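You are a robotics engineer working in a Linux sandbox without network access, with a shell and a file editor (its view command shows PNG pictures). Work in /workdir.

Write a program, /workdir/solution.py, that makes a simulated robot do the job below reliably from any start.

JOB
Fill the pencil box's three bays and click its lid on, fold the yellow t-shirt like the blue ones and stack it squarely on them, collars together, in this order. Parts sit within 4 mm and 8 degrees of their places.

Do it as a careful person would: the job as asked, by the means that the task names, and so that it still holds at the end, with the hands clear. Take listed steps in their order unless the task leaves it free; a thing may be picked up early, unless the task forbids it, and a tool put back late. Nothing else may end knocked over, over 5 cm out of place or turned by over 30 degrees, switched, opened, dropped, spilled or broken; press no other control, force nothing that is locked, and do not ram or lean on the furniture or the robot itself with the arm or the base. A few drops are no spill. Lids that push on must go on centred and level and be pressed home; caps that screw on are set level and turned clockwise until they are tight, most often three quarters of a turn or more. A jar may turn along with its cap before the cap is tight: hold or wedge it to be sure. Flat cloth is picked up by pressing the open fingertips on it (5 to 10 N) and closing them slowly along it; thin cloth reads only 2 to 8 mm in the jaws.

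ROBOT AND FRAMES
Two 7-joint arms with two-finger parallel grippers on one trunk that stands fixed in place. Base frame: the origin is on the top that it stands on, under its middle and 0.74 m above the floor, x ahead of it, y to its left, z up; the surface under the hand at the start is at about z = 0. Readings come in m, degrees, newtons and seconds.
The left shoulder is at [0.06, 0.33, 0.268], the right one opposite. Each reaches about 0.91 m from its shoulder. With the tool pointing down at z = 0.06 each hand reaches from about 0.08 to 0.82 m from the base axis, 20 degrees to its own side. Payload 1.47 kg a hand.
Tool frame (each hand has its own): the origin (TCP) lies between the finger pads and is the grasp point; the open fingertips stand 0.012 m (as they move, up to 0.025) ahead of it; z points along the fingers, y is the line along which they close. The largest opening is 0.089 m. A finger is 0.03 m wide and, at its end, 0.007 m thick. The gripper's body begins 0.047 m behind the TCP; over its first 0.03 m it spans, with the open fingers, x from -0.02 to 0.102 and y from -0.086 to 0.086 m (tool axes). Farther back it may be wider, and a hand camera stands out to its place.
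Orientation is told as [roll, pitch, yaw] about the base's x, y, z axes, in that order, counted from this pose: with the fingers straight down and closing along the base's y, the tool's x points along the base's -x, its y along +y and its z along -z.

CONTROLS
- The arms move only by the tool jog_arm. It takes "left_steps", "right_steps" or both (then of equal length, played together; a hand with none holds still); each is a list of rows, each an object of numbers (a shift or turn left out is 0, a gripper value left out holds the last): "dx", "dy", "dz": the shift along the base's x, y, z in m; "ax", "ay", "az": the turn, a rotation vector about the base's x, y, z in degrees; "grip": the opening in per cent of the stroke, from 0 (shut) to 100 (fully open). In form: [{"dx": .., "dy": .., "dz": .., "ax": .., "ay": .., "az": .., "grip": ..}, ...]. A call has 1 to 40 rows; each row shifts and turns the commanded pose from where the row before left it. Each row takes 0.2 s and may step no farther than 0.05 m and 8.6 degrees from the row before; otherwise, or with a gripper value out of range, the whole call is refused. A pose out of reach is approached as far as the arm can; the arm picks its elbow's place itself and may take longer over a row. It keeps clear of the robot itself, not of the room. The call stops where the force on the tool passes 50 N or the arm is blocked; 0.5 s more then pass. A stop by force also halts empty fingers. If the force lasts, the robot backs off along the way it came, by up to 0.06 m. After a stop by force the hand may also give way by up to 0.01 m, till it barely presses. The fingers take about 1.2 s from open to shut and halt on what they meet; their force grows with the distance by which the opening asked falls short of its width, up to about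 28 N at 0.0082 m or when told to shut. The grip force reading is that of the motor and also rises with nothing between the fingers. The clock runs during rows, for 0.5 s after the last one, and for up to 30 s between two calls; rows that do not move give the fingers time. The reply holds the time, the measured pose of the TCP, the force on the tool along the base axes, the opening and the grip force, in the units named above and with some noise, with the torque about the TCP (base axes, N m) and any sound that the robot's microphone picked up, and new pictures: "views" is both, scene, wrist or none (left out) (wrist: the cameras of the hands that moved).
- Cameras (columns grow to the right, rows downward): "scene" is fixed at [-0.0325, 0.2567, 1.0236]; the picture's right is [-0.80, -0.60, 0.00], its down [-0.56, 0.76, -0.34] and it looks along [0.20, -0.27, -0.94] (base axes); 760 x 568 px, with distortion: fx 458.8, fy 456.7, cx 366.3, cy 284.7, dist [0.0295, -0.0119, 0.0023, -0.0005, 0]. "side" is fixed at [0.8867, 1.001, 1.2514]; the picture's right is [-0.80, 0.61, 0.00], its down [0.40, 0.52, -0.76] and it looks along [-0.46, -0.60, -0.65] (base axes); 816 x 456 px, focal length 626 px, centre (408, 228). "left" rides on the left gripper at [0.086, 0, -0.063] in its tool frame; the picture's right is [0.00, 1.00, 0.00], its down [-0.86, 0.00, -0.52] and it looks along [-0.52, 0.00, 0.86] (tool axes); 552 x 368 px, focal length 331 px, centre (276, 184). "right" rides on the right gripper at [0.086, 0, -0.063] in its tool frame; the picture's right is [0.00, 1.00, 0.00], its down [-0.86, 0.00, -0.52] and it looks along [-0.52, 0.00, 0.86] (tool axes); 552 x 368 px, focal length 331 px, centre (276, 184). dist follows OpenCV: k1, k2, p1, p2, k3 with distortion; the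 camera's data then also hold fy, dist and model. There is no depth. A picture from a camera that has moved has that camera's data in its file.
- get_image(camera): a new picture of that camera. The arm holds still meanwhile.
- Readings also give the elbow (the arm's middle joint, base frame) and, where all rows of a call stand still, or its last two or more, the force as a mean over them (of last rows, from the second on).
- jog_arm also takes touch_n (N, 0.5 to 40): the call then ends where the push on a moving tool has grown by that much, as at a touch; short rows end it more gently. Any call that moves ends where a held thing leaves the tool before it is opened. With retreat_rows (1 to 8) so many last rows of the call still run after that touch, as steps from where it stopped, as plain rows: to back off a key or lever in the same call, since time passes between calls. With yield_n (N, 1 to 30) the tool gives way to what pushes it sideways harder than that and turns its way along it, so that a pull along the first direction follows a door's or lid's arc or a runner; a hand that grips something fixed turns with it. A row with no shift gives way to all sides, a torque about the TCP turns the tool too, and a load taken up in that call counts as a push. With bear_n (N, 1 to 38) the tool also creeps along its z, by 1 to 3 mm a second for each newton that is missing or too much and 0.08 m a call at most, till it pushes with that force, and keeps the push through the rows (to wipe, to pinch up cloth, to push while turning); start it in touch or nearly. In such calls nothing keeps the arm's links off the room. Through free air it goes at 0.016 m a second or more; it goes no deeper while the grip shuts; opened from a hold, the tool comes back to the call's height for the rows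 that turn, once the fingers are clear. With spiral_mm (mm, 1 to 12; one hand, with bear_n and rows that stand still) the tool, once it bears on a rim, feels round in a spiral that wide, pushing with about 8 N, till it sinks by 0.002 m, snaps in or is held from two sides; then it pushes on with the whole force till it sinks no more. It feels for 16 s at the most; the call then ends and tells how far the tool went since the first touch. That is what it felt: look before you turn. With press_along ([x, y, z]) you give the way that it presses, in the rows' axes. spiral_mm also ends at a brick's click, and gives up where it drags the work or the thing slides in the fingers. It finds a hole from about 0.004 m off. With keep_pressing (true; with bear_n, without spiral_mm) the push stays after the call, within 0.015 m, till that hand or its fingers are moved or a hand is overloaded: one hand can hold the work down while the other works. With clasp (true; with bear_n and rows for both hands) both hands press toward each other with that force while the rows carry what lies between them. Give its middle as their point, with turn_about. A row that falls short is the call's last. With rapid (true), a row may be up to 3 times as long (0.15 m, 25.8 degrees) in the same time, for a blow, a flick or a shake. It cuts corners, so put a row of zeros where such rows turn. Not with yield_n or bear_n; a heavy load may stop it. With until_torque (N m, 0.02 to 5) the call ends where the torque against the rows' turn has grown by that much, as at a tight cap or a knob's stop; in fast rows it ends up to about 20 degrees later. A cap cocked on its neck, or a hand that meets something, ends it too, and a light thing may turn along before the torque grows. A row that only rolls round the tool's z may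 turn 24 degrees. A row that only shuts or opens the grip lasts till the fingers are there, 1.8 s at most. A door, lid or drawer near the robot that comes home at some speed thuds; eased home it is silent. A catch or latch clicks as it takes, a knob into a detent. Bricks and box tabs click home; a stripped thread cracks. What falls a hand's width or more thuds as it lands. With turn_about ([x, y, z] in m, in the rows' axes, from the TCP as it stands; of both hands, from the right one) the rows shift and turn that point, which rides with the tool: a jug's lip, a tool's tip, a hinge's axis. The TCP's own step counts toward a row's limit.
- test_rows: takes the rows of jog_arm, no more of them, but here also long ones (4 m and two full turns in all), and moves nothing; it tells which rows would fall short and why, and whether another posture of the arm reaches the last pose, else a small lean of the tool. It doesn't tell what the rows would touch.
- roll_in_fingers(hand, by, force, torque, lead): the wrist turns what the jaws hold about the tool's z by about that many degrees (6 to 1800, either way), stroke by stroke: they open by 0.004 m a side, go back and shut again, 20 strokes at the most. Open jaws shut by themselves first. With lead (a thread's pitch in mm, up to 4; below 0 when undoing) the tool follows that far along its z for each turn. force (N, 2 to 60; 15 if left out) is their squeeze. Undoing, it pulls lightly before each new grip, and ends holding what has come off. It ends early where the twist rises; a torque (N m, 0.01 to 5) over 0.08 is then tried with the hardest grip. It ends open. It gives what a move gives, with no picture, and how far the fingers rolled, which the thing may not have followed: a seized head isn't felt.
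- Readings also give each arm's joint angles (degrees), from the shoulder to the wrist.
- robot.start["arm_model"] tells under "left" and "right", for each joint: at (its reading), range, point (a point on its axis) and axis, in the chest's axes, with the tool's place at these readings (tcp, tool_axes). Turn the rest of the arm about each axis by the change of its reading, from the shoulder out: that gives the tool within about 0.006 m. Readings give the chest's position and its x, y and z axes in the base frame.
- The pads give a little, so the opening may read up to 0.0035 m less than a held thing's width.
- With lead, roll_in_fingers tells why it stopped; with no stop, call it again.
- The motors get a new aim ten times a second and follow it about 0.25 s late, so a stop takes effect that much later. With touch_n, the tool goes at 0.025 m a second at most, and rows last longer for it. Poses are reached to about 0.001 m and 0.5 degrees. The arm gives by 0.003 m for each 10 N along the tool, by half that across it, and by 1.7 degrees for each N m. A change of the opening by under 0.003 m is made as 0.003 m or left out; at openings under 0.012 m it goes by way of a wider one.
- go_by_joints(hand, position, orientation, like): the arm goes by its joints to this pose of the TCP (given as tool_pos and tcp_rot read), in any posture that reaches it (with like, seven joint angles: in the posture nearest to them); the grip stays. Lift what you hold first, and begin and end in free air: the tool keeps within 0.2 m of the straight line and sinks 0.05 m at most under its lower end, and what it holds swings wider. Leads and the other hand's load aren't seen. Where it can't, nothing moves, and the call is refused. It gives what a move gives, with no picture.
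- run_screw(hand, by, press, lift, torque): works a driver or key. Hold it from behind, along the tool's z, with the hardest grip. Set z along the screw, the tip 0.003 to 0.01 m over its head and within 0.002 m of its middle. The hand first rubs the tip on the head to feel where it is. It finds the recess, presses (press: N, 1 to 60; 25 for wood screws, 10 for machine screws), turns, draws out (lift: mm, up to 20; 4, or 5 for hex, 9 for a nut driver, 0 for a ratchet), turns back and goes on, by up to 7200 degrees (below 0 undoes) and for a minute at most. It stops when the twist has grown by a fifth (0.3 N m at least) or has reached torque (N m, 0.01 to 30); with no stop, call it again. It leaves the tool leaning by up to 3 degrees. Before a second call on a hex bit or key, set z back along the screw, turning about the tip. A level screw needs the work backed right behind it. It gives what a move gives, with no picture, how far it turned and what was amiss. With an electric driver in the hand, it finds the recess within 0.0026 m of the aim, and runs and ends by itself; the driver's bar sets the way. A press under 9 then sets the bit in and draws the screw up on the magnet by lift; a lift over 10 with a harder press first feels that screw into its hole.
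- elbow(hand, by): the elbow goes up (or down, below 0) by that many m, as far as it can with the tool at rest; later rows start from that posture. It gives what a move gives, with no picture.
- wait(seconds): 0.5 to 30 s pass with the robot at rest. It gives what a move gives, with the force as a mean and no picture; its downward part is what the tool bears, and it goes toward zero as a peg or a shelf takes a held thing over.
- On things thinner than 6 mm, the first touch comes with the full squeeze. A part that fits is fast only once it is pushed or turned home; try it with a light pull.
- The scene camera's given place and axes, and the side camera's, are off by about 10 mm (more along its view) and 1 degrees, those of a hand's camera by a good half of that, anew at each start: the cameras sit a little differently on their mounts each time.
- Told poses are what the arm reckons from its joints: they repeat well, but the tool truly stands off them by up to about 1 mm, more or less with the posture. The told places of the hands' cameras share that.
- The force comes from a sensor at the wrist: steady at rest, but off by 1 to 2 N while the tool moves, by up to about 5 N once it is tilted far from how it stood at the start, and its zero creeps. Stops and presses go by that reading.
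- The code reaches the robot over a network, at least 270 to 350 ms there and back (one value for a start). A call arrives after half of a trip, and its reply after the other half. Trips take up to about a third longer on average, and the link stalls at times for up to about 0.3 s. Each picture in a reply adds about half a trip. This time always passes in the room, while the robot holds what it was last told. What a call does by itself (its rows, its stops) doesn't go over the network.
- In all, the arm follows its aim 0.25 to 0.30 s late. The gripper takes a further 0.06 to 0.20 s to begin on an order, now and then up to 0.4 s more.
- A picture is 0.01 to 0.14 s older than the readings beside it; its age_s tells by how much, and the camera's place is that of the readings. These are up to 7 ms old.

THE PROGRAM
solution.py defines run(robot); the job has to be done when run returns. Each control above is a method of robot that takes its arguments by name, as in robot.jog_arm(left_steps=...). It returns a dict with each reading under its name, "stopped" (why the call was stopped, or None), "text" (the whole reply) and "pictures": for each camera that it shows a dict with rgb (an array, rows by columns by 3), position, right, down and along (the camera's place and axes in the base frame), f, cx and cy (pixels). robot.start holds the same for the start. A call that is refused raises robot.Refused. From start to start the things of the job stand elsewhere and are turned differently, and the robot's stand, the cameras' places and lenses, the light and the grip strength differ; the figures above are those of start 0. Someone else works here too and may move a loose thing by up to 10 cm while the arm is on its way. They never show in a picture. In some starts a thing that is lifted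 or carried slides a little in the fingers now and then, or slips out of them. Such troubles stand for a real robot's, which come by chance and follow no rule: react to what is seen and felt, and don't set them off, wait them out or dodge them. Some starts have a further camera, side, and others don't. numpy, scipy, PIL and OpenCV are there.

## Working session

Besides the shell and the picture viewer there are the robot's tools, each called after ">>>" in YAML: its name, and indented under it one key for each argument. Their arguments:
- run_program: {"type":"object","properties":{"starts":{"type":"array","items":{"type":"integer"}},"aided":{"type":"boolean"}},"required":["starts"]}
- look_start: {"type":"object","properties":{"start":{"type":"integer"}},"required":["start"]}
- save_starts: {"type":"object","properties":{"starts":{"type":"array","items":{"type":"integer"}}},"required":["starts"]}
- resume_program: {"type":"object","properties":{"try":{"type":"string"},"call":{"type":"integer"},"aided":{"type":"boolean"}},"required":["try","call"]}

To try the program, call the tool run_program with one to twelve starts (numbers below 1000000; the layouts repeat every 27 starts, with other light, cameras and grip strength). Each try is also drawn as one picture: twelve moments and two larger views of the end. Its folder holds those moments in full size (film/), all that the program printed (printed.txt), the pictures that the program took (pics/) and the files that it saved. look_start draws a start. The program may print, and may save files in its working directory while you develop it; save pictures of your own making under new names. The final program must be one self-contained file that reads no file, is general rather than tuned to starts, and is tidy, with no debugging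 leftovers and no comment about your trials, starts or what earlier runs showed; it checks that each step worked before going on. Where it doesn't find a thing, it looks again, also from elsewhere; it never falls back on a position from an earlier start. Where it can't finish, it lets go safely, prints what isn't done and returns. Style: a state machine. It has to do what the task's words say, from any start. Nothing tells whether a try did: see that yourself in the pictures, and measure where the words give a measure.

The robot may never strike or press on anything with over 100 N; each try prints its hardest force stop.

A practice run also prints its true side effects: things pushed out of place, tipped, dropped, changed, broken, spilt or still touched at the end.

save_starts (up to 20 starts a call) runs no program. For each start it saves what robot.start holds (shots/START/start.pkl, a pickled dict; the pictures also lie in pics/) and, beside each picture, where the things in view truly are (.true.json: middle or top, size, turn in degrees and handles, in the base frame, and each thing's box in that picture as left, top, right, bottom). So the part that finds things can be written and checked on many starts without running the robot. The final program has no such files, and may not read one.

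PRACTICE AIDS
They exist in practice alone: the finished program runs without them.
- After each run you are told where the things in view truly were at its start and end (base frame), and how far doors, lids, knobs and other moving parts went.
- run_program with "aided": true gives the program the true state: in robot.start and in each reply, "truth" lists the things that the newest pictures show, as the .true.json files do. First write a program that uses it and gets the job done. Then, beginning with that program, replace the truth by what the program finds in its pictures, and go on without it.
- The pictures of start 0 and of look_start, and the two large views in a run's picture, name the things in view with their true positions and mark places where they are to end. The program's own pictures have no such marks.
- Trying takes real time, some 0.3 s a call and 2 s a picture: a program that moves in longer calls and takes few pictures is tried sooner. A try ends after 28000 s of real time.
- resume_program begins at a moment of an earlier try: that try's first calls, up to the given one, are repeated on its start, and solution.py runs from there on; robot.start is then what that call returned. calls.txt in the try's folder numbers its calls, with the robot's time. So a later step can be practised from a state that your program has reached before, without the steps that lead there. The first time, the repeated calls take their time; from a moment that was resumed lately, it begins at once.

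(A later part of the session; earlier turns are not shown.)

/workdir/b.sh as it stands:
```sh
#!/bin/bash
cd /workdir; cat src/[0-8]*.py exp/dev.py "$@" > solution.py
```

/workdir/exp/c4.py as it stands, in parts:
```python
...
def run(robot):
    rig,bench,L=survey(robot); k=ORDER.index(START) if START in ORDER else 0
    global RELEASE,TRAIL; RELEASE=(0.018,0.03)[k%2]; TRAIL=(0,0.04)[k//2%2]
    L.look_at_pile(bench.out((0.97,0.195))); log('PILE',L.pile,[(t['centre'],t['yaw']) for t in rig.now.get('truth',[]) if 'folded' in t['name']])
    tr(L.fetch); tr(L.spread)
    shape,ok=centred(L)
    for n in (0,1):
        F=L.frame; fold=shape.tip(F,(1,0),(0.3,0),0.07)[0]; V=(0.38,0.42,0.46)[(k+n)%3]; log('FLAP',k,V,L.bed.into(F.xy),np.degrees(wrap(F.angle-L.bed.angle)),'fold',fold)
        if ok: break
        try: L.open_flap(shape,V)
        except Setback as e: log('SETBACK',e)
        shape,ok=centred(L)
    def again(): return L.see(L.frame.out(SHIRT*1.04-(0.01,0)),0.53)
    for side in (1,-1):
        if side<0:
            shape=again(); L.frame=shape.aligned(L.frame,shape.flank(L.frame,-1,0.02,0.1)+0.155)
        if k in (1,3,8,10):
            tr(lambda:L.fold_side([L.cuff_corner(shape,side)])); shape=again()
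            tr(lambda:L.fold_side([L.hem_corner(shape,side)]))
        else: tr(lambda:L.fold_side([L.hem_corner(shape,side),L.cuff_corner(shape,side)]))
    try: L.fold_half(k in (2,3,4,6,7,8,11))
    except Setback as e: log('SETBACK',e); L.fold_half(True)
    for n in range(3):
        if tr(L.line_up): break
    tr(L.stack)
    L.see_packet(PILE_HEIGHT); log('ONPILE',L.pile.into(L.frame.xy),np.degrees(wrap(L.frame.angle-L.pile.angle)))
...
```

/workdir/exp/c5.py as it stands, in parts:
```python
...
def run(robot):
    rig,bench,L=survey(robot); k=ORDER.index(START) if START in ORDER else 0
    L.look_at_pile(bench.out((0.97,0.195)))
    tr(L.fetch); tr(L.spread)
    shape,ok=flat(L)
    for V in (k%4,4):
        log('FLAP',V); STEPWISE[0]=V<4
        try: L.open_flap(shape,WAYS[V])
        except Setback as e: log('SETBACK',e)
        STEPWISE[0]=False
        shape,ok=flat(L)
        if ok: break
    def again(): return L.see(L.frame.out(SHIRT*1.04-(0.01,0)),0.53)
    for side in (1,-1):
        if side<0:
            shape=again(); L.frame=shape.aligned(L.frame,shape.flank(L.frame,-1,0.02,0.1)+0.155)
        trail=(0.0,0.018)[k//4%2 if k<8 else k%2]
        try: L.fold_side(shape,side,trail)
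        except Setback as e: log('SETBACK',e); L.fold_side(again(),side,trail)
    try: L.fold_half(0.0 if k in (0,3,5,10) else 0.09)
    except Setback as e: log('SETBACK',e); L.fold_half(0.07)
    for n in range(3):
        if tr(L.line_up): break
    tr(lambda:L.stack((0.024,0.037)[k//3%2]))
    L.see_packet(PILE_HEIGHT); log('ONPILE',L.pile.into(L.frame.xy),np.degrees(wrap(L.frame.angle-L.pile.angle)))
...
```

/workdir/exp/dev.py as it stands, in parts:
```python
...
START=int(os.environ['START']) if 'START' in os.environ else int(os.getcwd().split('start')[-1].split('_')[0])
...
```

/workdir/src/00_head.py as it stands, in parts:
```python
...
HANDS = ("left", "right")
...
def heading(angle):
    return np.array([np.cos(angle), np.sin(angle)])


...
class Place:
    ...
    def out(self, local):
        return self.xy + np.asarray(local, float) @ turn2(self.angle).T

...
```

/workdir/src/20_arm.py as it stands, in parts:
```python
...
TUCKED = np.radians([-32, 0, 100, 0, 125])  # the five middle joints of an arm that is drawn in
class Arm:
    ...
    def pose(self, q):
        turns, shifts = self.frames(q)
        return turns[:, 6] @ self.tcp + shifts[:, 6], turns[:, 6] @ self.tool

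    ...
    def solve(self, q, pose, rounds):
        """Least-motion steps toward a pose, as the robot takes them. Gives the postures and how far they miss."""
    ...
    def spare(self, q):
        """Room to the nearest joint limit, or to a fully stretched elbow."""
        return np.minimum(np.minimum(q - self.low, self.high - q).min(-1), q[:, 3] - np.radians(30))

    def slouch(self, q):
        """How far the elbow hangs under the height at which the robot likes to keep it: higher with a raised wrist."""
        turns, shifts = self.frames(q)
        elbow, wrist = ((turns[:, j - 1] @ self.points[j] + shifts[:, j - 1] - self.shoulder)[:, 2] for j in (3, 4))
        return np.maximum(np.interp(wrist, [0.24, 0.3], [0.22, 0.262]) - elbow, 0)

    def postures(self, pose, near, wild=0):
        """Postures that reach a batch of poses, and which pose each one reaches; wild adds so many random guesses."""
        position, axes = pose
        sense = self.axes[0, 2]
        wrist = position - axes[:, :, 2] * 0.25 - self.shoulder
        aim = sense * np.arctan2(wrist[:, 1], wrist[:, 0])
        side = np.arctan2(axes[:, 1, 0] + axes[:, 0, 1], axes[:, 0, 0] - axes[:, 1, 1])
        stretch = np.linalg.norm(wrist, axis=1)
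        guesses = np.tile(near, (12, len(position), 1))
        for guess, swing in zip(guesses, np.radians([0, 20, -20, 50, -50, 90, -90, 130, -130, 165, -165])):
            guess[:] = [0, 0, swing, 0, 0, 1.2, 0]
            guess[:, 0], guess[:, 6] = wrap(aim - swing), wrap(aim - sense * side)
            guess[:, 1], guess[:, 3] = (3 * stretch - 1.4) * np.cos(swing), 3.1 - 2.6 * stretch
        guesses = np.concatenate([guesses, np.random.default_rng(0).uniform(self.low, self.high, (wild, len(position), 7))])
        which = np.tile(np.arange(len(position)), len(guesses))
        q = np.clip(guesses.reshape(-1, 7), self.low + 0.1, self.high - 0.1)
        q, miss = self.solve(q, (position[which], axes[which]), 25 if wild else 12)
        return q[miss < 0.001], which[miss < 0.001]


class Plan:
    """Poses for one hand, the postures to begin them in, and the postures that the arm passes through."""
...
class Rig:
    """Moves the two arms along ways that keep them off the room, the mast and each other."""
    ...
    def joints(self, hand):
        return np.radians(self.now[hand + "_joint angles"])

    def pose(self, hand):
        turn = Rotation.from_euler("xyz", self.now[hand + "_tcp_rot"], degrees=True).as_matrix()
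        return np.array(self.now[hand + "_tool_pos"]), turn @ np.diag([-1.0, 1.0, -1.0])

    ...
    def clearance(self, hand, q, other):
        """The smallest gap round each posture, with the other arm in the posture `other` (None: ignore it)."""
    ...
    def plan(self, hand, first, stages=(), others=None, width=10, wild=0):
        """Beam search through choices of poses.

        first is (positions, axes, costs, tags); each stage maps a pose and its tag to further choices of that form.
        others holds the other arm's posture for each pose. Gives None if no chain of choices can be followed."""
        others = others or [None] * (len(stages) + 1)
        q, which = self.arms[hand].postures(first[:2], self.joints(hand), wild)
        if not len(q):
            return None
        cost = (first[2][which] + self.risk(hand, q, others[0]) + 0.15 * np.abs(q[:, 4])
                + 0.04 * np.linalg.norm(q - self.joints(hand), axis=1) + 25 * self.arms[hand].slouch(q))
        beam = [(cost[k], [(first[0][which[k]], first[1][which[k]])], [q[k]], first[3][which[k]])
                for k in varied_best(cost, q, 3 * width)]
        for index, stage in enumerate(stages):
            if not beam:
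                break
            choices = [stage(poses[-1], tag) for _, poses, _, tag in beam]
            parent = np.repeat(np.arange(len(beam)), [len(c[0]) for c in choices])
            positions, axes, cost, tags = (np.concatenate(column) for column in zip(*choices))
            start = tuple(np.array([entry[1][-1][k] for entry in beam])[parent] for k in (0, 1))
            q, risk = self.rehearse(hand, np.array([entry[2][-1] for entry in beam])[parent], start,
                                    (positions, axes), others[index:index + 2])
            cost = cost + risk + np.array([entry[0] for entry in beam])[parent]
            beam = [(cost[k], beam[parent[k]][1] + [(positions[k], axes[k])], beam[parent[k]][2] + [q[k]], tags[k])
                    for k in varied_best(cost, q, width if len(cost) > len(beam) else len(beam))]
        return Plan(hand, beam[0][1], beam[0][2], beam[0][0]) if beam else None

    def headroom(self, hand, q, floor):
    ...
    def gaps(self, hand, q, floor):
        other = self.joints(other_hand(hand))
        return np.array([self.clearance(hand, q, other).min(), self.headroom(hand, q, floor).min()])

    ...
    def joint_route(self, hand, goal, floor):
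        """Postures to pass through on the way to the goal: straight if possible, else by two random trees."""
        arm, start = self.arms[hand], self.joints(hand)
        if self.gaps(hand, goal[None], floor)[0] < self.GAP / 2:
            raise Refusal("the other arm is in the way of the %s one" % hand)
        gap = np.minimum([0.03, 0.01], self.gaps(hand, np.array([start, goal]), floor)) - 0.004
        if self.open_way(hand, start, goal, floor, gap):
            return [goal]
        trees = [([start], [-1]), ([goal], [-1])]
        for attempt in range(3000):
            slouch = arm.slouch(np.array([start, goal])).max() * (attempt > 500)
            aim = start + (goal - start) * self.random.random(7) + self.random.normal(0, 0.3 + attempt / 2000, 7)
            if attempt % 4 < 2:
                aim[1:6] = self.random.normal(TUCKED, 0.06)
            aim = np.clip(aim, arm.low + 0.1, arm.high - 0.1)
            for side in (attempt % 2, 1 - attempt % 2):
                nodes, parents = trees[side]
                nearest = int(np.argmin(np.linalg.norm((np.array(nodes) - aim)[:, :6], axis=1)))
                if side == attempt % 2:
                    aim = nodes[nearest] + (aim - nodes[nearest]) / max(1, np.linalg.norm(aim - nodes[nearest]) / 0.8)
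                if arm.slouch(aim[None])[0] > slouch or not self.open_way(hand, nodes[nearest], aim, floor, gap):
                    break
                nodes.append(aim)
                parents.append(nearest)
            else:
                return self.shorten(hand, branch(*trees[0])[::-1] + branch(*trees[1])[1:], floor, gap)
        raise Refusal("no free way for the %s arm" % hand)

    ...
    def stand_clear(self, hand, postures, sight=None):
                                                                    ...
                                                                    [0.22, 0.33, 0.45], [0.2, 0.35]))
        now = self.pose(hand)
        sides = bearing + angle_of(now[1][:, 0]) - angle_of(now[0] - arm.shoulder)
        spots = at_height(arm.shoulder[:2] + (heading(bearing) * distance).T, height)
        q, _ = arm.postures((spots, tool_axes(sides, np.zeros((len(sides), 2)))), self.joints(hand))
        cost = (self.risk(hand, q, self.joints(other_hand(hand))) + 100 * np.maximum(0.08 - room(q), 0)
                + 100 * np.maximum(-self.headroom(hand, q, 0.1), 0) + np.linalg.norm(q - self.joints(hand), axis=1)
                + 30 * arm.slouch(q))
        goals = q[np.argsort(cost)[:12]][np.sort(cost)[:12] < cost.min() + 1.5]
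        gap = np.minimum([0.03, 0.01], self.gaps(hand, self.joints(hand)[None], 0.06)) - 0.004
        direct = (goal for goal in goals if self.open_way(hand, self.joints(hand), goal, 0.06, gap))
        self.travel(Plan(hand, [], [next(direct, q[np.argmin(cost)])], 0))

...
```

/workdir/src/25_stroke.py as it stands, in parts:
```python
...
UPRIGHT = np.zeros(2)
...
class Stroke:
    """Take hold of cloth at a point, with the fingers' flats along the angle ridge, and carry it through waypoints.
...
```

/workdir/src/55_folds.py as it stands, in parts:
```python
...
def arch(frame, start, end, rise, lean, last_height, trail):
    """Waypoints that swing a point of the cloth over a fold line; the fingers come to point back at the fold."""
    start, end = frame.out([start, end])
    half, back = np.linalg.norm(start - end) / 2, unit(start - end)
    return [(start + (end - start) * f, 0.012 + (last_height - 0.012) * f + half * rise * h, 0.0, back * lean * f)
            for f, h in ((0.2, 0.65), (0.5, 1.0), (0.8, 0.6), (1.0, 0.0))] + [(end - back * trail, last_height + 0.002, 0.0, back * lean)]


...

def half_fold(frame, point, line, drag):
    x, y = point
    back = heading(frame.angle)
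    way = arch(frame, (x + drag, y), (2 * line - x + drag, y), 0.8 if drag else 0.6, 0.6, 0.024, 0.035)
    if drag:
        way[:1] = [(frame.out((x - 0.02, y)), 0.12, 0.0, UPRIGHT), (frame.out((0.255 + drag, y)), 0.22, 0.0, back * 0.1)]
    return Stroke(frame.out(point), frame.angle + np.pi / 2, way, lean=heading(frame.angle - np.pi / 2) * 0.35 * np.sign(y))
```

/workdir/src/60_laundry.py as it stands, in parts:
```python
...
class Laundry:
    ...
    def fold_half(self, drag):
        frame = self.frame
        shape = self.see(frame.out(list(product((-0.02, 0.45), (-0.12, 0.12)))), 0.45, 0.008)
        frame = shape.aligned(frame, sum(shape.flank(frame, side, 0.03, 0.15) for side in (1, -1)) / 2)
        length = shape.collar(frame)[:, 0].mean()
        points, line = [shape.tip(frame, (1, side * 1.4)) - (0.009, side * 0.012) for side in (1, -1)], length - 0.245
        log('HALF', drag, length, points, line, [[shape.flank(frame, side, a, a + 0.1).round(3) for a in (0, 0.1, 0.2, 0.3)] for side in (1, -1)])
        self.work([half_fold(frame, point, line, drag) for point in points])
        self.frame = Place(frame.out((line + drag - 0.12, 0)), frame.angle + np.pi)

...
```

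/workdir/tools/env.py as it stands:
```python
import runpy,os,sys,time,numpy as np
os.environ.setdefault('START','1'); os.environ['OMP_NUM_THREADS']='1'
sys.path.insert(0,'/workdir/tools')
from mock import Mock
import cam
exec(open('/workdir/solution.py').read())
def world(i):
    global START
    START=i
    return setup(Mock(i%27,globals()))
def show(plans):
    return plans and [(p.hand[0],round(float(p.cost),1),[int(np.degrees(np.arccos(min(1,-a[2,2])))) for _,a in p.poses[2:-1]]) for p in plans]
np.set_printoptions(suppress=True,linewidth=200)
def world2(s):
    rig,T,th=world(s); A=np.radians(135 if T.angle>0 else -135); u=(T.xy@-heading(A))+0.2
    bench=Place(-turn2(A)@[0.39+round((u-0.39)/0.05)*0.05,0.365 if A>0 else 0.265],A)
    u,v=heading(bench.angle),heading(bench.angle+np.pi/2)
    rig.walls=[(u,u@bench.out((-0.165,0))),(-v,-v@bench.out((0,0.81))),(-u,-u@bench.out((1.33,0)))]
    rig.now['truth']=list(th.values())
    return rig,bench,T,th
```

```bash
cd /workdir && grep -A14 'Traceback' /tmp/m2 | grep 'in \|Refusal' | head -40; cat > /tmp/dump.py <<'E'
_jr=Rig.joint_route
def joint_route(self,hand,goal,floor):
    t=time.time()
    try: r=_jr(self,hand,goal,floor); ok=True; return r
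    except Refusal as e: ok=False; raise
    finally:
        if time.time()-t>0.3:
            with open('/tmp/routes.pkl','ab') as f: pickle.dump((START,ok,time.time()-t,hand,goal,floor,{h:self.joints(h) for h in HANDS},self.walls,dict(self.heaps)),f)
Rig.joint_route=joint_route
E
rm -f /tmp/routes.pkl; ./b.sh exp/cb.py exp/c5.py /tmp/dump.py; (python3 tools/mock2.py 1 2 4 7 5 6 9 10 11 14 15 16 18 > /tmp/m1 2>&1 &  python3 tools/mock2.py 0 3 8 12 13 26 17 19 20 21 22 23 24 25 > /tmp/m2 2>&1; wait); cat /tmp/m1 /tmp/m2 | grep '=====\|SETBACK no\|Error\|Refusal\|SHORT' | tr '\n' ' '
cat > tools/routes.py <<'E'
exec(open('/workdir/tools/env.py').read())
R=[]
with open('/tmp/routes.pkl','rb') as f:
    while True:
        try: R.append(pickle.load(f))
        except EOFError: break
def case(r):
    s,ok,t,hand,goal,floor,J,walls,heaps=r
    rig=world(s)[0]; rig.walls=walls; rig.heaps=heaps
    for h in HANDS: rig.now[h+'_joint angles']=np.degrees(J[h])
    return rig,hand,goal,floor
E
python3 - <<'E'
exec(open('/workdir/tools/routes.py').read())
for r in R:
    rig,hand,goal,floor=case(r); a=rig.arms[hand]; q=np.array([rig.joints(hand),goal])
    print(r[0],r[1],round(r[2],1),hand,np.degrees(q).round().astype(int).tolist(),a.pose(q)[0].round(2).tolist(),rig.gaps(hand,q,floor).round(3),a.slouch(q).round(2))
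E
```

```text
  File "<string>", line 1770, in run
  File "<string>", line 1836, in run
  File "<string>", line 1833, in again
  File "/workdir/tools/mock2.py", line 16, in see
  File "<string>", line 780, in look
  File "<string>", line 632, in stand_clear
  File "<string>", line 591, in travel
  File "<string>", line 529, in joint_route
Refusal: no free way for the right arm
  File "<string>", line 1770, in run
  File "<string>", line 1836, in run
  File "<string>", line 1833, in again
  File "/workdir/tools/mock2.py", line 16, in see
  File "<string>", line 780, in look
  File "<string>", line 632, in stand_clear
  File "<string>", line 591, in travel
  File "<string>", line 529, in joint_route
Refusal: no free way for the right arm
  File "<string>", line 1796, in tr
  File "<string>", line 1844, in <lambda>
  File "<string>", line 1708, in stack
  File "<string>", line 1577, in reach
  File "<string>", line 638, in take_up
  File "<string>", line 591, in travel
  File "<string>", line 529, in joint_route
Refusal: no free way for the right arm
  File "<string>", line 1770, in run
  File "<string>", line 1844, in run
  File "<string>", line 1798, in tr
  File "<string>", line 1844, in <lambda>
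  File "<string>", line 1708, in stack
  File "<string>", line 1577, in reach
  File "<string>", line 638, in take_up
  File "<string>", line 591, in travel
  File "<string>", line 529, in joint_route
Refusal: no free way for the right arm
===== 1 ===== 2 ===== 4 ===== 7 ===== 5 ===== 6 ===== 9 ===== 10 Refusal: no free way for the right arm ===== 11 ===== 14 ===== 15 ===== 16 ===== 18 Refusal: no free way for the right arm ===== 0 Refusal: no free way for the right arm ===== 3 ===== 8 Refusal: no free way for the right arm ===== 12 SETBACK no free way for the right arm Refusal: no free way for the right arm Refusal: no free way for the right arm ===== 13 ===== 26 ===== 17 ===== 19 ===== 20 ===== 21 Refusal: no free way for the right arm ===== 22 Refusal: no free way for the right arm ===== 23 ===== 24 ===== 25 0 True 0.7 left [[20, 5, 17, 109, -2, 66, -142], [87, 14, 119, 102, 3, 103, -118]] [[0.46, 0.03, 0.24], [-0.26, 0.49, 0.35]] [0.187 0.163] [0. 0.]
1 True 2.7 left [[-90, 7, -120, 113, -13, 104, 114], [-13, 51, 152, 162, -28, 78, -24]] [[-0.19, 0.12, 0.29], [-0.07, 0.16, 0.17]] [0.07  0.032] [0. 0.]
0 True 4.3 right [[140, -26, 0, 146, 0, 59, 52], [-33, -68, 107, 73, 64, 81, -85]] [[-0.19, -0.12, 0.2], [-0.14, 0.29, 0.09]] [0.042 0.014] [0.   0.13]
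1 False 5.0 right [[140, -29, 0, 124, 0, 85, 30], [-33, -68, 107, 73, 64, 81, -85]] [[-0.19, -0.12, 0.35], [-0.14, 0.29, 0.09]] [0.042 0.014] [0.   0.13]
1 True 1.5 right [[140, -29, 0, 124, 0, 85, 30], [-33, -68, 107, 73, 64, 81, -85]] [[-0.19, -0.12, 0.35], [-0.14, 0.29, 0.09]] [0.033 0.014] [0.   0.13]
1 True 1.7 right [[-20, -61, 115, 73, 59, 110, -68], [-26, -25, 70, 102, 24, 87, -56]] [[-0.29, 0.07, 0.11], [0.29, 0.06, 0.35]] [0.033 0.024] [0.1 0. ]
0 False 5.1 right [[-19, -69, 112, 56, 49, 116, -56], [-27, -12, 60, 103, 10, 83, -46]] [[-0.31, 0.06, 0.12], [0.4, -0.04, 0.35]] [0.056 0.033] [0.13 0.  ]
3 True 0.7 left [[36, -10, 4, 114, 1, 76, -140], [84, 12, 122, 102, 4, 104, -120]] [[0.39, 0.05, 0.31], [-0.26, 0.49, 0.35]] [0.194 0.231] [0. 0.]
2 True 4.5 left [[-155, -6, 17, 103, -18, 95, 100], [-2, 50, 155, 163, -34, 86, 149]] [[-0.28, 0.54, 0.35], [-0.06, 0.18, 0.17]] [0.053 0.037] [0. 0.]
3 True 1.5 right [[140, -29, 0, 124, 0, 85, 30], [-33, -68, 107, 73, 64, 81, -85]] [[-0.19, -0.12, 0.35], [-0.14, 0.29, 0.09]] [0.042 0.014] [0.   0.13]
3 True 2.9 right [[-19, -67, 115, 56, 46, 115, -56], [-25, -12, 59, 103, 10, 83, -45]] [[-0.31, 0.06, 0.12], [0.4, -0.04, 0.35]] [0.06  0.033] [0.13 0.  ]
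8 True 0.7 left [[35, -7, -6, 115, -1, 71, -150], [85, 13, 121, 102, 4, 104, -119]] [[0.45, 0.12, 0.28], [-0.26, 0.49, 0.35]] [0.192 0.204] [0. 0.]
8 True 0.4 left [[85, 13, 121, 102, 4, 104, -119], [47, -49, 28, 161, 27, 90, 9]] [[-0.26, 0.49, 0.35], [0.05, 0.17, 0.17]] [0.055 0.033] [0. 0.]
2 True 3.8 right [[140, -29, 0, 124, 0, 85, 30], [-33, -68, 108, 73, 64, 81, -85]] [[-0.19, -0.12, 0.35], [-0.14, 0.29, 0.09]] [0.042 0.014] [0.   0.13]
2 True 3.4 right [[-21, -61, 115, 73, 59, 110, -68], [-26, -25, 70, 102, 23, 87, -56]] [[-0.29, 0.07, 0.11], [0.28, 0.06, 0.35]] [0.032 0.024] [0.1 0. ]
4 True 2.9 left [[-19, -19, -127, 80, 1, 106, -113], [-6, 47, 152, 160, -30, 88, -18]] [[-0.33, 0.56, 0.35], [-0.04, 0.18, 0.17]] [0.061 0.033] [0. 0.]
8 True 1.9 right [[140, -29, 0, 124, 0, 85, 30], [-33, -68, 107, 73, 64, 81, -85]] [[-0.19, -0.12, 0.35], [-0.14, 0.29, 0.09]] [0.042 0.014] [0.   0.13]
8 False 5.0 right [[-20, -61, 115, 73, 59, 110, -68], [-26, -25, 70, 102, 24, 87, -56]] [[-0.29, 0.07, 0.11], [0.29, 0.06, 0.35]] [0.033 0.024] [0.1 0. ]
4 True 2.0 right [[140, -29, 0, 124, 0, 85, 30], [-33, -68, 107, 73, 64, 81, -85]] [[-0.19, -0.12, 0.35], [-0.14, 0.29, 0.09]] [0.042 0.014] [0.   0.13]
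4 True 2.8 right [[-21, -59, 118, 73, 57, 109, -67], [-33, -34, 82, 122, 36, 68, -64]] [[-0.29, 0.07, 0.11], [0.29, 0.06, 0.2]] [0.032 0.023] [0.09 0.  ]
12 False 5.1 left [[-101, -10, 56, 103, 9, 83, -92], [8, 3, 0, 138, 0, 39, -147]] [[0.41, 0.62, 0.35], [0.48, 0.27, 0.09]] [0.041 0.014] [0. 0.]
12 True 2.2 right [[51, 66, -50, 43, 56, 98, 79], [8, 38, -144, 123, 21, 90, 77]] [[0.58, 0.08, 0.13], [-0.11, -0.62, 0.35]] [0.048 0.042] [0.13 0.01]
12 False 5.2 right [[8, 38, -144, 123, 21, 90, 76], [49, -31, 18, 166, 3, 53, -38]] [[-0.11, -0.62, 0.35], [0.17, -0.13, 0.1]] [0.048 0.016] [0.01 0.  ]
12 False 5.4 right [[8, 38, -144, 123, 21, 90, 76], [49, -31, 18, 166, 3, 53, -38]] [[-0.11, -0.62, 0.35], [0.17, -0.13, 0.1]] [0.048 0.016] [0.01 0.  ]
7 True 1.1 right [[94, -2, -33, 124, -2, 58, 31], [-33, -68, 108, 73, 64, 81, -85]] [[0.29, 0.06, 0.2], [-0.14, 0.29, 0.09]] [0.042 0.014] [0.   0.13]
13 True 0.6 right [[45, 4, 4, 100, 0, 76, -131], [81, 12, 87, 93, -12, 110, -160]] [[0.39, 0.05, 0.3], [-0.29, -0.18, 0.35]] [0.143 0.221] [0. 0.]
13 True 0.9 right [[81, 12, 87, 93, -12, 110, -160], [56, 18, 22, 80, 2, 109, -161]] [[-0.29, -0.18, 0.35], [0.15, 0.11, 0.31]] [0.065 0.184] [0. 0.]
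7 True 4.3 left [[-157, -30, -17, 124, -8, 86, -15], [51, -23, 134, 119, 23, 47, -40]] [[-0.27, 0.33, 0.35], [-0.44, 0.4, 0.09]] [0.033 0.014] [0. 0.]
13 True 1.0 right [[104, -9, 51, 103, 7, 83, -168], [31, -37, 0, 164, 0, 53, 65]] [[-0.36, -0.18, 0.35], [0.28, -0.19, 0.14]] [0.097 0.045] [0. 0.]
7 True 3.2 right [[-19, -69, 112, 56, 49, 116, -56], [-45, -23, 70, 102, 22, 87, -55]] [[-0.31, 0.06, 0.12], [0.4, -0.04, 0.35]] [0.055 0.033] [0.13 0.  ]
13 False 4.9 left [[-101, -10, 56, 103, 9, 83, -92], [8, 3, 0, 138, 0, 39, -147]] [[0.4, 0.62, 0.35], [0.48, 0.27, 0.09]] [0.04  0.014] [0. 0.]
5 True 5.2 right [[140, -29, 0, 124, 0, 85, 30], [-33, -68, 107, 73, 64, 81, -85]] [[-0.19, -0.12, 0.35], [-0.14, 0.29, 0.09]] [0.042 0.014] [0.   0.13]
26 False 4.9 left [[-101, -10, 56, 103, 9, 83, -92], [8, 3, 0, 138, 0, 39, -147]] [[0.41, 0.62, 0.35], [0.48, 0.27, 0.09]] [0.04  0.014] [0. 0.]
5 True 4.4 right [[-18, -70, 109, 56, 51, 117, -57], [-33, -15, 64, 103, 13, 84, -48]] [[-0.31, 0.06, 0.12], [0.4, -0.04, 0.35]] [0.052 0.033] [0.14 0.  ]
5 True 0.5 right [[-33, -15, 64, 103, 13, 84, -48], [130, 16, 22, 132, 10, 11, -29]] [[0.4, -0.04, 0.35], [-0.42, -0.09, 0.1]] [0.029 0.017] [0. 0.]
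17 False 4.4 left [[-96, -9, 51, 103, 7, 83, -91], [8, 3, 0, 138, 0, 39, -147]] [[0.4, 0.62, 0.35], [0.48, 0.27, 0.09]] [0.037 0.014] [0. 0.]
6 False 5.1 right [[140, -29, 0, 124, 0, 85, 30], [-33, -68, 107, 73, 64, 81, -85]] [[-0.19, -0.12, 0.35], [-0.14, 0.29, 0.09]] [0.042 0.014] [0.   0.13]
6 True 3.3 right [[140, -29, 0, 124, 0, 85, 30], [-33, -68, 107, 73, 64, 81, -85]] [[-0.19, -0.12, 0.35], [-0.14, 0.29, 0.09]] [0.034 0.014] [0.   0.13]
6 True 2.8 right [[-19, -69, 112, 56, 49, 116, -56], [-27, -12, 60, 103, 10, 83, -46]] [[-0.31, 0.06, 0.12], [0.4, -0.04, 0.35]] [0.055 0.033] [0.13 0.  ]
19 True 1.6 right [[140, -26, 0, 146, 0, 59, 52], [-33, -68, 108, 73, 64, 81, -85]] [[-0.19, -0.12, 0.2], [-0.14, 0.29, 0.09]] [0.041 0.014] [0.   0.13]
9 True 0.5 left [[48, -16, -10, 118, -3, 78, -141], [83, 12, 123, 102, 4, 104, -120]] [[0.38, 0.09, 0.32], [-0.26, 0.49, 0.35]] [0.164 0.239] [0. 0.]
9 True 0.4 left [[89, -38, 46, 145, 29, 66, -144], [47, -48, 28, 160, 27, 89, 10]] [[-0.19, 0.12, 0.2], [0.04, 0.16, 0.17]] [0.06  0.034] [0. 0.]
19 True 2.5 left [[-157, -30, -17, 124, -8, 86, -15], [51, -23, 134, 119, 23, 47, -40]] [[-0.27, 0.33, 0.35], [-0.44, 0.4, 0.09]] [0.032 0.014] [0. 0.]
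19 True 1.6 right [[-20, -66, 117, 56, 45, 114, -55], [-17, -9, 52, 103, 7, 83, -43]] [[-0.31, 0.06, 0.12], [0.4, -0.04, 0.35]] [0.062 0.033] [0.12 0.  ]
9 True 4.4 right [[140, -29, 0, 124, 0, 85, 30], [-33, -68, 107, 73, 64, 81, -85]] [[-0.19, -0.12, 0.35], [-0.14, 0.29, 0.09]] [0.042 0.014] [0.   0.13]
9 True 3.5 right [[-20, -61, 115, 73, 59, 110, -68], [-26, -25, 70, 102, 24, 87, -56]] [[-0.29, 0.07, 0.11], [0.29, 0.06, 0.35]] [0.033 0.024] [0.1 0. ]
20 False 4.6 right [[140, -29, 0, 124, 0, 85, 30], [-33, -68, 107, 73, 64, 81, -85]] [[-0.19, -0.12, 0.35], [-0.14, 0.29, 0.09]] [0.042 0.014] [0.   0.13]
20 True 1.3 right [[140, -29, 0, 124, 0, 85, 30], [-33, -68, 107, 73, 64, 81, -85]] [[-0.19, -0.12, 0.35], [-0.14, 0.29, 0.09]] [0.033 0.014] [0.   0.13]
20 True 2.8 right [[-20, -61, 115, 73, 59, 110, -68], [-26, -25, 70, 102, 24, 87, -56]] [[-0.29, 0.07, 0.11], [0.29, 0.06, 0.35]] [0.033 0.024] [0.1 0. ]
21 True 0.7 left [[44, -22, -9, 115, -4, 86, -144], [77, 31, 132, 119, -1, 73, -89]] [[0.37, 0.14, 0.37], [-0.29, 0.52, 0.35]] [0.132 0.272] [0. 0.]
10 True 4.2 right [[140, -29, 0, 124, 0, 85, 30], [-33, -68, 107, 73, 64, 81, -85]] [[-0.19, -0.12, 0.35], [-0.14, 0.29, 0.09]] [0.042 0.014] [0.   0.13]
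10 True 2.0 left [[-157, -30, -17, 124, -8, 86, -15], [51, -23, 134, 119, 23, 47, -40]] [[-0.27, 0.33, 0.35], [-0.44, 0.4, 0.09]] [0.032 0.014] [0. 0.]
10 False 3.7 right [[-18, -73, 104, 55, 56, 120, -59], [-48, -28, 70, 102, 26, 89, -58]] [[-0.31, 0.06, 0.12], [0.4, -0.04, 0.35]] [0.046 0.033] [0.15 0.  ]
11 True 1.6 left [[-94, -13, -59, 102, 3, 104, -119], [-122, 50, -152, 162, 28, 78, -161]] [[-0.26, 0.49, 0.35], [0.03, 0.12, 0.17]] [0.038 0.031] [0. 0.]
21 True 1.7 right [[140, -29, 0, 124, 0, 85, 30], [-33, -68, 107, 73, 64, 81, -85]] [[-0.19, -0.12, 0.35], [-0.14, 0.29, 0.09]] [0.042 0.014] [0.   0.13]
21 False 3.5 right [[-19, -65, 108, 73, 64, 114, -70], [-54, -36, 82, 122, 39, 70, -66]] [[-0.29, 0.07, 0.11], [0.4, -0.04, 0.2]] [0.034 0.023] [0.11 0.  ]
22 True 1.5 right [[-47, 15, 116, 103, -13, 84, -34], [16, -17, 116, 104, 2, 49, 13]] [[0.29, 0.06, 0.35], [-0.35, 0.09, 0.29]] [0.075 0.158] [0. 0.]
11 True 1.6 right [[140, -29, 0, 124, 0, 85, 30], [-33, -68, 107, 73, 64, 81, -85]] [[-0.19, -0.12, 0.35], [-0.14, 0.29, 0.09]] [0.042 0.014] [0.   0.13]
11 True 4.1 left [[-157, -30, -17, 124, -8, 86, -15], [51, -23, 134, 119, 23, 47, -40]] [[-0.27, 0.33, 0.35], [-0.44, 0.4, 0.09]] [0.033 0.014] [0. 0.]
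11 True 3.1 right [[-19, -69, 112, 56, 49, 116, -56], [-27, -12, 60, 103, 10, 83, -46]] [[-0.31, 0.06, 0.12], [0.4, -0.04, 0.35]] [0.055 0.033] [0.13 0.  ]
22 True 0.8 right [[140, -26, 0, 146, 0, 59, 52], [-33, -68, 108, 73, 64, 81, -85]] [[-0.19, -0.12, 0.2], [-0.14, 0.29, 0.09]] [0.042 0.014] [0.   0.13]
22 True 2.9 left [[-157, -30, -17, 124, -8, 86, -15], [51, -23, 134, 119, 23, 47, -40]] [[-0.27, 0.33, 0.35], [-0.44, 0.4, 0.09]] [0.032 0.014] [0. 0.]
22 False 4.3 right [[-19, -69, 112, 56, 49, 116, -56], [-26, -12, 60, 103, 10, 83, -46]] [[-0.31, 0.06, 0.12], [0.4, -0.04, 0.35]] [0.055 0.033] [0.13 0.  ]
23 True 2.2 right [[20, 3, 10, 101, 0, 76, -150], [6, -6, 127, 131, 41, 38, -86]] [[0.49, -0.09, 0.31], [-0.31, -0.01, 0.15]] [0.038 0.065] [0. 0.]
14 False 5.3 right [[140, -29, 0, 124, 0, 85, 30], [-33, -68, 107, 73, 64, 81, -85]] [[-0.19, -0.12, 0.35], [-0.14, 0.29, 0.09]] [0.042 0.014] [0.   0.13]
23 True 2.3 right [[140, -29, 0, 124, 0, 85, 30], [-33, -68, 108, 73, 64, 81, -85]] [[-0.19, -0.12, 0.35], [-0.14, 0.29, 0.09]] [0.042 0.014] [0.   0.13]
23 True 2.9 left [[-157, -30, -17, 124, -8, 86, -15], [51, -23, 134, 119, 23, 47, -40]] [[-0.27, 0.33, 0.35], [-0.44, 0.4, 0.09]] [0.033 0.014] [0. 0.]
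14 True 4.8 right [[140, -29, 0, 124, 0, 85, 30], [-33, -68, 107, 73, 64, 81, -85]] [[-0.19, -0.12, 0.35], [-0.14, 0.29, 0.09]] [0.033 0.014] [0.   0.13]
23 True 2.8 right [[-20, -65, 120, 57, 42, 113, -54], [-16, -9, 51, 103, 7, 83, -43]] [[-0.31, 0.06, 0.12], [0.4, -0.04, 0.35]] [0.064 0.033] [0.12 0.  ]
14 True 2.0 right [[-20, -61, 115, 73, 59, 110, -68], [-26, -25, 70, 102, 24, 87, -56]] [[-0.29, 0.07, 0.11], [0.29, 0.06, 0.35]] [0.033 0.024] [0.1 0. ]
24 True 2.1 left [[-69, -3, -149, 106, -3, 112, -154], [-20, 50, 152, 162, -29, 77, -30]] [[-0.17, 0.13, 0.28], [-0.05, 0.14, 0.17]] [0.046 0.031] [0. 0.]
15 True 2.2 right [[140, -26, 0, 146, 0, 59, 52], [-33, -68, 107, 73, 64, 81, -85]] [[-0.19, -0.12, 0.2], [-0.14, 0.29, 0.09]] [0.042 0.014] [0.   0.13]
15 True 4.3 left [[-157, -30, -17, 124, -8, 86, -15], [51, -23, 134, 119, 23, 47, -40]] [[-0.27, 0.33, 0.35], [-0.44, 0.4, 0.09]] [0.033 0.014] [0. 0.]
24 False 4.9 right [[96, -2, -35, 124, -2, 58, 31], [-33, -68, 107, 73, 64, 81, -85]] [[0.28, 0.06, 0.2], [-0.14, 0.29, 0.09]] [0.042 0.014] [0.   0.13]
24 True 1.2 right [[96, -2, -35, 124, -2, 58, 31], [-33, -68, 107, 73, 64, 81, -85]] [[0.28, 0.06, 0.2], [-0.14, 0.29, 0.09]] [0.033 0.014] [0.   0.13]
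15 True 2.5 right [[-19, -69, 112, 56, 49, 116, -56], [-27, -12, 60, 103, 10, 84, -46]] [[-0.31, 0.06, 0.12], [0.4, -0.04, 0.35]] [0.055 0.033] [0.13 0.  ]
24 True 3.0 right [[-20, -61, 115, 73, 59, 110, -68], [-26, -25, 70, 102, 24, 87, -56]] [[-0.29, 0.07, 0.11], [0.28, 0.06, 0.35]] [0.033 0.024] [0.1 0. ]
16 True 0.4 left [[49, -15, -22, 122, -6, 72, -151], [86, 13, 121, 102, 3, 104, -119]] [[0.43, 0.16, 0.28], [-0.26, 0.49, 0.35]] [0.19  0.203] [0. 0.]
25 True 0.6 left [[-98, 35, 150, 123, -16, 88, 80], [-12, 49, 152, 161, -32, 74, 137]] [[0.31, 0.12, 0.35], [-0.08, 0.15, 0.17]] [0.076 0.031] [0. 0.]
16 False 5.1 right [[140, -29, 0, 124, 0, 85, 30], [-33, -68, 108, 73, 64, 81, -85]] [[-0.19, -0.12, 0.35], [-0.14, 0.29, 0.09]] [0.042 0.014] [0.   0.13]
25 True 2.9 right [[140, -26, 0, 146, 0, 59, 52], [-33, -68, 107, 73, 64, 81, -85]] [[-0.19, -0.12, 0.2], [-0.14, 0.29, 0.09]] [0.042 0.014] [0.   0.13]
16 True 0.8 right [[140, -29, 0, 124, 0, 85, 30], [-33, -68, 108, 73, 64, 81, -85]] [[-0.19, -0.12, 0.35], [-0.14, 0.29, 0.09]] [0.033 0.014] [0.   0.13]
25 True 1.5 right [[-23, -56, 123, 74, 53, 106, -66], [-29, -24, 82, 123, 26, 63, -56]] [[-0.29, 0.07, 0.11], [0.29, 0.06, 0.2]] [0.032 0.023] [0.08 0.  ]
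16 True 3.2 right [[-21, -61, 115, 73, 59, 110, -68], [-26, -25, 70, 102, 23, 87, -55]] [[-0.29, 0.07, 0.11], [0.29, 0.06, 0.35]] [0.032 0.024] [0.1 0. ]
18 True 4.4 right [[140, -29, 0, 124, 0, 85, 30], [-33, -68, 107, 73, 64, 81, -85]] [[-0.19, -0.12, 0.35], [-0.14, 0.29, 0.09]] [0.042 0.014] [0.   0.13]
18 True 2.0 left [[-157, -30, -17, 124, -8, 86, -15], [51, -23, 134, 119, 23, 47, -40]] [[-0.27, 0.33, 0.35], [-0.44, 0.4, 0.09]] [0.033 0.014] [0. 0.]
18 False 3.3 right [[-18, -73, 104, 55, 56, 120, -59], [-45, -24, 70, 102, 22, 87, -56]] [[-0.31, 0.06, 0.12], [0.4, -0.04, 0.35]] [0.046 0.033] [0.15 0.  ]
```

```bash
cd /workdir && python3 - <<'E'
exec(open('/workdir/tools/routes.py').read())
rig,hand,goal,floor=case(R[2]); a=rig.arms[hand]
print(np.degrees([a.low,a.high]).round(), a.points.round(3))
pose=a.pose(goal[None])
g=goal.copy(); g[0]+=np.pi; g[1]*=-1; g[2]-=np.pi
q,m=a.solve(g[None],pose,20); print(np.degrees(q).round(),m,rig.clearance(hand,q,None),a.slouch(q))
q,w=a.postures(pose,goal,400); c=rig.clearance(hand,q,None); ok=(c>0.012)&(a.spare(q)>0.06)
for k in np.argsort(np.where(ok,a.slouch(q),9))[:min(12,ok.sum())]: print(np.degrees(q[k]).round(),c[k].round(3),a.slouch(q[k:k+1]).round(2))
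E
```

```text
[[-175. -116. -175.   -3. -175.  -95. -175.]
 [ 175.  118.  175.  181.  175.  178.  175.]] [[ 0.06  -0.33   0.268]
 [ 0.06  -0.33   0.268]
 [-0.056 -0.201  0.504]
 [-0.012 -0.211  0.531]
 [ 0.314 -0.341  0.547]
 [ 0.314 -0.341  0.547]
 [ 0.383 -0.374  0.45 ]]
[[147.  68. -73.  73.  64.  81. -85.]] [0.] [0.042] [0.126]
[ -87.  -45. -158.   77.  -17.   61.  -48.] 0.014 [0.05]
[ 91.  46.  25.  77. -20.  62. -46.] 0.012 [0.05]
[-37. -60. 121.  74.  51.  73. -81.] 0.015 [0.1]
[-37. -60. 120.  74.  51.  74. -82.] 0.016 [0.1]
[-36. -61. 119.  74.  53.  74. -82.] 0.02 [0.1]
[-33. -68. 107.  73.  64.  81. -85.] 0.042 [0.13]
[-33. -68. 107.  73.  64.  81. -85.] 0.042 [0.13]
[147.  69. -74.  73.  65.  82. -86.] 0.042 [0.13]
[-32. -71. 104.  73.  67.  83. -86.] 0.042 [0.13]
[148.  71. -77.  73.  68.  84. -86.] 0.042 [0.14]
[-32. -72. 102.  73.  69.  84. -87.] 0.042 [0.14]
[-31. -78.  94.  72.  78.  90. -88.] 0.042 [0.16]
```

```bash
cd /workdir && python3 - <<'E'
p='src/20_arm.py'; s=open(p).read()
s=s.replace('''    def postures(self, pose, near, wild=0):''','''    def nearer_twin(self, q, near):
        """These postures, or the same ones with the shoulder turned the other way round if they begin nearer."""
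        twin = q * [1, -1, 1, 1, 1, 1, 1] - np.pi * np.sign(q[0]) * [1, 0, 1, 0, 0, 0, 0]
        roomy = self.spare(twin).min() >= min(self.spare(q).min(), 0.2)
        return twin if roomy and np.linalg.norm(twin[0] - near) < np.linalg.norm(q[0] - near) else q

    def postures(self, pose, near, wild=0):''')
s=s.replace('''        return Plan(hand, beam[0][1], beam[0][2], beam[0][0]) if beam else None
''','''        if not beam:
            return None
        cost, poses, postures, _ = beam[0]
        return Plan(hand, poses, list(self.arms[hand].nearer_twin(np.array(postures), self.joints(hand))), cost)
''')
a=s.index("        trees = [([start], [-1]), ([goal], [-1])]"); b=s.index("            for side in (attempt % 2, 1 - attempt % 2):")
s=s[:a]+'''        trees = [([start], [-1]), ([goal], [-1])]
        slouch = 1.2 * arm.slouch(np.array([start, goal])).max()
        for attempt in range(4000):
            gap[0] = min(gap[0], 0.03 - attempt / 200000)
            aim = start + (goal - start) * self.random.random(7) + self.random.normal(0, 0.3 + attempt / 2000, 7)
            if attempt % 6 < 2:
                aim[1:6] = self.random.normal(TUCKED, 0.06)
            elif attempt % 6 < 4:
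                aim = self.random.normal(self.random.choice(trees[attempt % 2][0][-20:]), 0.2)
            aim = np.clip(aim, arm.low + 0.1, arm.high - 0.1)
'''+s[b:]
s=s.replace('''        goals = q[np.argsort(cost)[:12]][np.sort(cost)[:12] < cost.min() + 1.5]''','''        goals = q[np.argsort(cost)[:80]][np.sort(cost)[:80] < cost.min() + 3]''')
open(p,'w').write(s)
E
./b.sh exp/cb.py exp/c5.py; python3 - <<'E'
exec(open('/workdir/tools/routes.py').read())
seen=set()
for r in R:
    rig,hand,goal,floor=case(r); key=(r[1],tuple(np.round(np.r_[goal,rig.joints('left'),rig.joints('right')]*3)))
    if key in seen or (r[1] and r[2]<4): continue
    seen.add(key); t=time.time(); g=rig.arms[hand].nearer_twin(goal[None],rig.joints(hand))[0]
    try: n=len(rig.joint_route(hand,g,floor))
    except Refusal: n=None
    print(r[0],r[1],hand,'twin' if abs(g-goal).max()>1 else '',n,round(time.time()-t,1),end=' | ')
E
```

```text
0 True right twin 4 0.5 | 1 False right twin 5 0.9 | 0 False right  4 3.0 | 2 True left  4 4.5 | 8 False right  4 2.7 | 12 False left  1 5.3 | 12 False right twin 2 1.7 | 7 True left twin 1 0.0 | 5 True right twin 3 0.5 | 5 True right  6 3.6 | 17 False left  None 6.9 | 10 True right twin 3 0.3 | 10 False right  5 3.4 | 21 False right  4 2.6 | 22 False right  3 3.2 | 14 True right twin 3 0.1 | 24 False right twin 5 3.8 | 18 False right  3 3.4 | 
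```

```bash
cd /workdir && python3 - <<'E'
p='src/55_folds.py'; s=open(p).read()
s=s[:s.index('def half_fold')]+'''def half_fold(frame, point, line, high, drag=0.085):
    x, y = point
    way = arch(frame, (x + drag, y), (2 * line - x + drag, y), 0.8 if high else 0.65, 0.6, 0.024, 0.035)
    way[:1] = [(frame.out((at, y)), z, 0.0, UPRIGHT) for at, z in (((x - 0.02, 0.12), (x - 0.06, 0.22)) if high else ((x - 0.01, 0.16),))]
    return Stroke(frame.out(point), frame.angle + np.pi / 2, way, lean=heading(frame.angle - np.pi / 2) * 0.35 * np.sign(y))
'''
open(p,'w').write(s)
p='src/60_laundry.py'; s=open(p).read()
s=s.replace("(line + drag - 0.12, 0)","(line + 0.085 - 0.12, 0)"); open(p,'w').write(s)
p='exp/c5.py'; s=open(p).read()
s=s.replace("L.fold_half(0.0 if k in (0,3,5,10) else 0.09)","L.fold_half(k not in (0,3,5,6,8,10))").replace("L.fold_half(0.07)","L.fold_half(True)"); open(p,'w').write(s)
E
./b.sh exp/cb.py exp/c5.py; (python3 tools/mock2.py 1 2 4 7 5 6 > /tmp/m1 2>&1 &  python3 tools/mock2.py 0 3 8 12 13 26 > /tmp/m2 2>&1; wait); cat /tmp/m1 /tmp/m2 | grep '=====\|SETBACK\|Error\|Refusal\|cpu\|SHORT' | cut -c1-60 | tr '\n' ' '; grep -A1 HALF /tmp/m1 | grep PLANS | head -3
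```

```text
===== 1 cpu 27.566893815994263 ===== 2 cpu 31.793098211288452 ===== 4 cpu 31.019994258880615 ===== 7 cpu 29.16639280319214 ===== 5 cpu 34.67653775215149 ===== 6 cpu 25.077298164367676 ===== 0 cpu 27.02767777442932 ===== 3 cpu 26.624277114868164 ===== 8 cpu 27.741349458694458 ===== 12 cpu 24.156563758850098 ===== 13 cpu 25.239145517349243 ===== 26 cpu 20.957249402999878 PLANS [('l', 0.9, 14, [12, 12, 23, 32, 39, 26]), ('r', 3.1, 0, [23, 23, 25, 24, 32, 46])]
PLANS [('l', 0.9, 14, [12, 12, 12, 23, 32, 39, 26]), ('r', 3.1, 0, [23, 23, 23, 25, 24, 32, 46])]
PLANS [('l', 0.9, 14, [12, 12, 12, 23, 32, 39, 26]), ('r', 3.1, 0, [23, 23, 23, 25, 24, 32, 46])]
```

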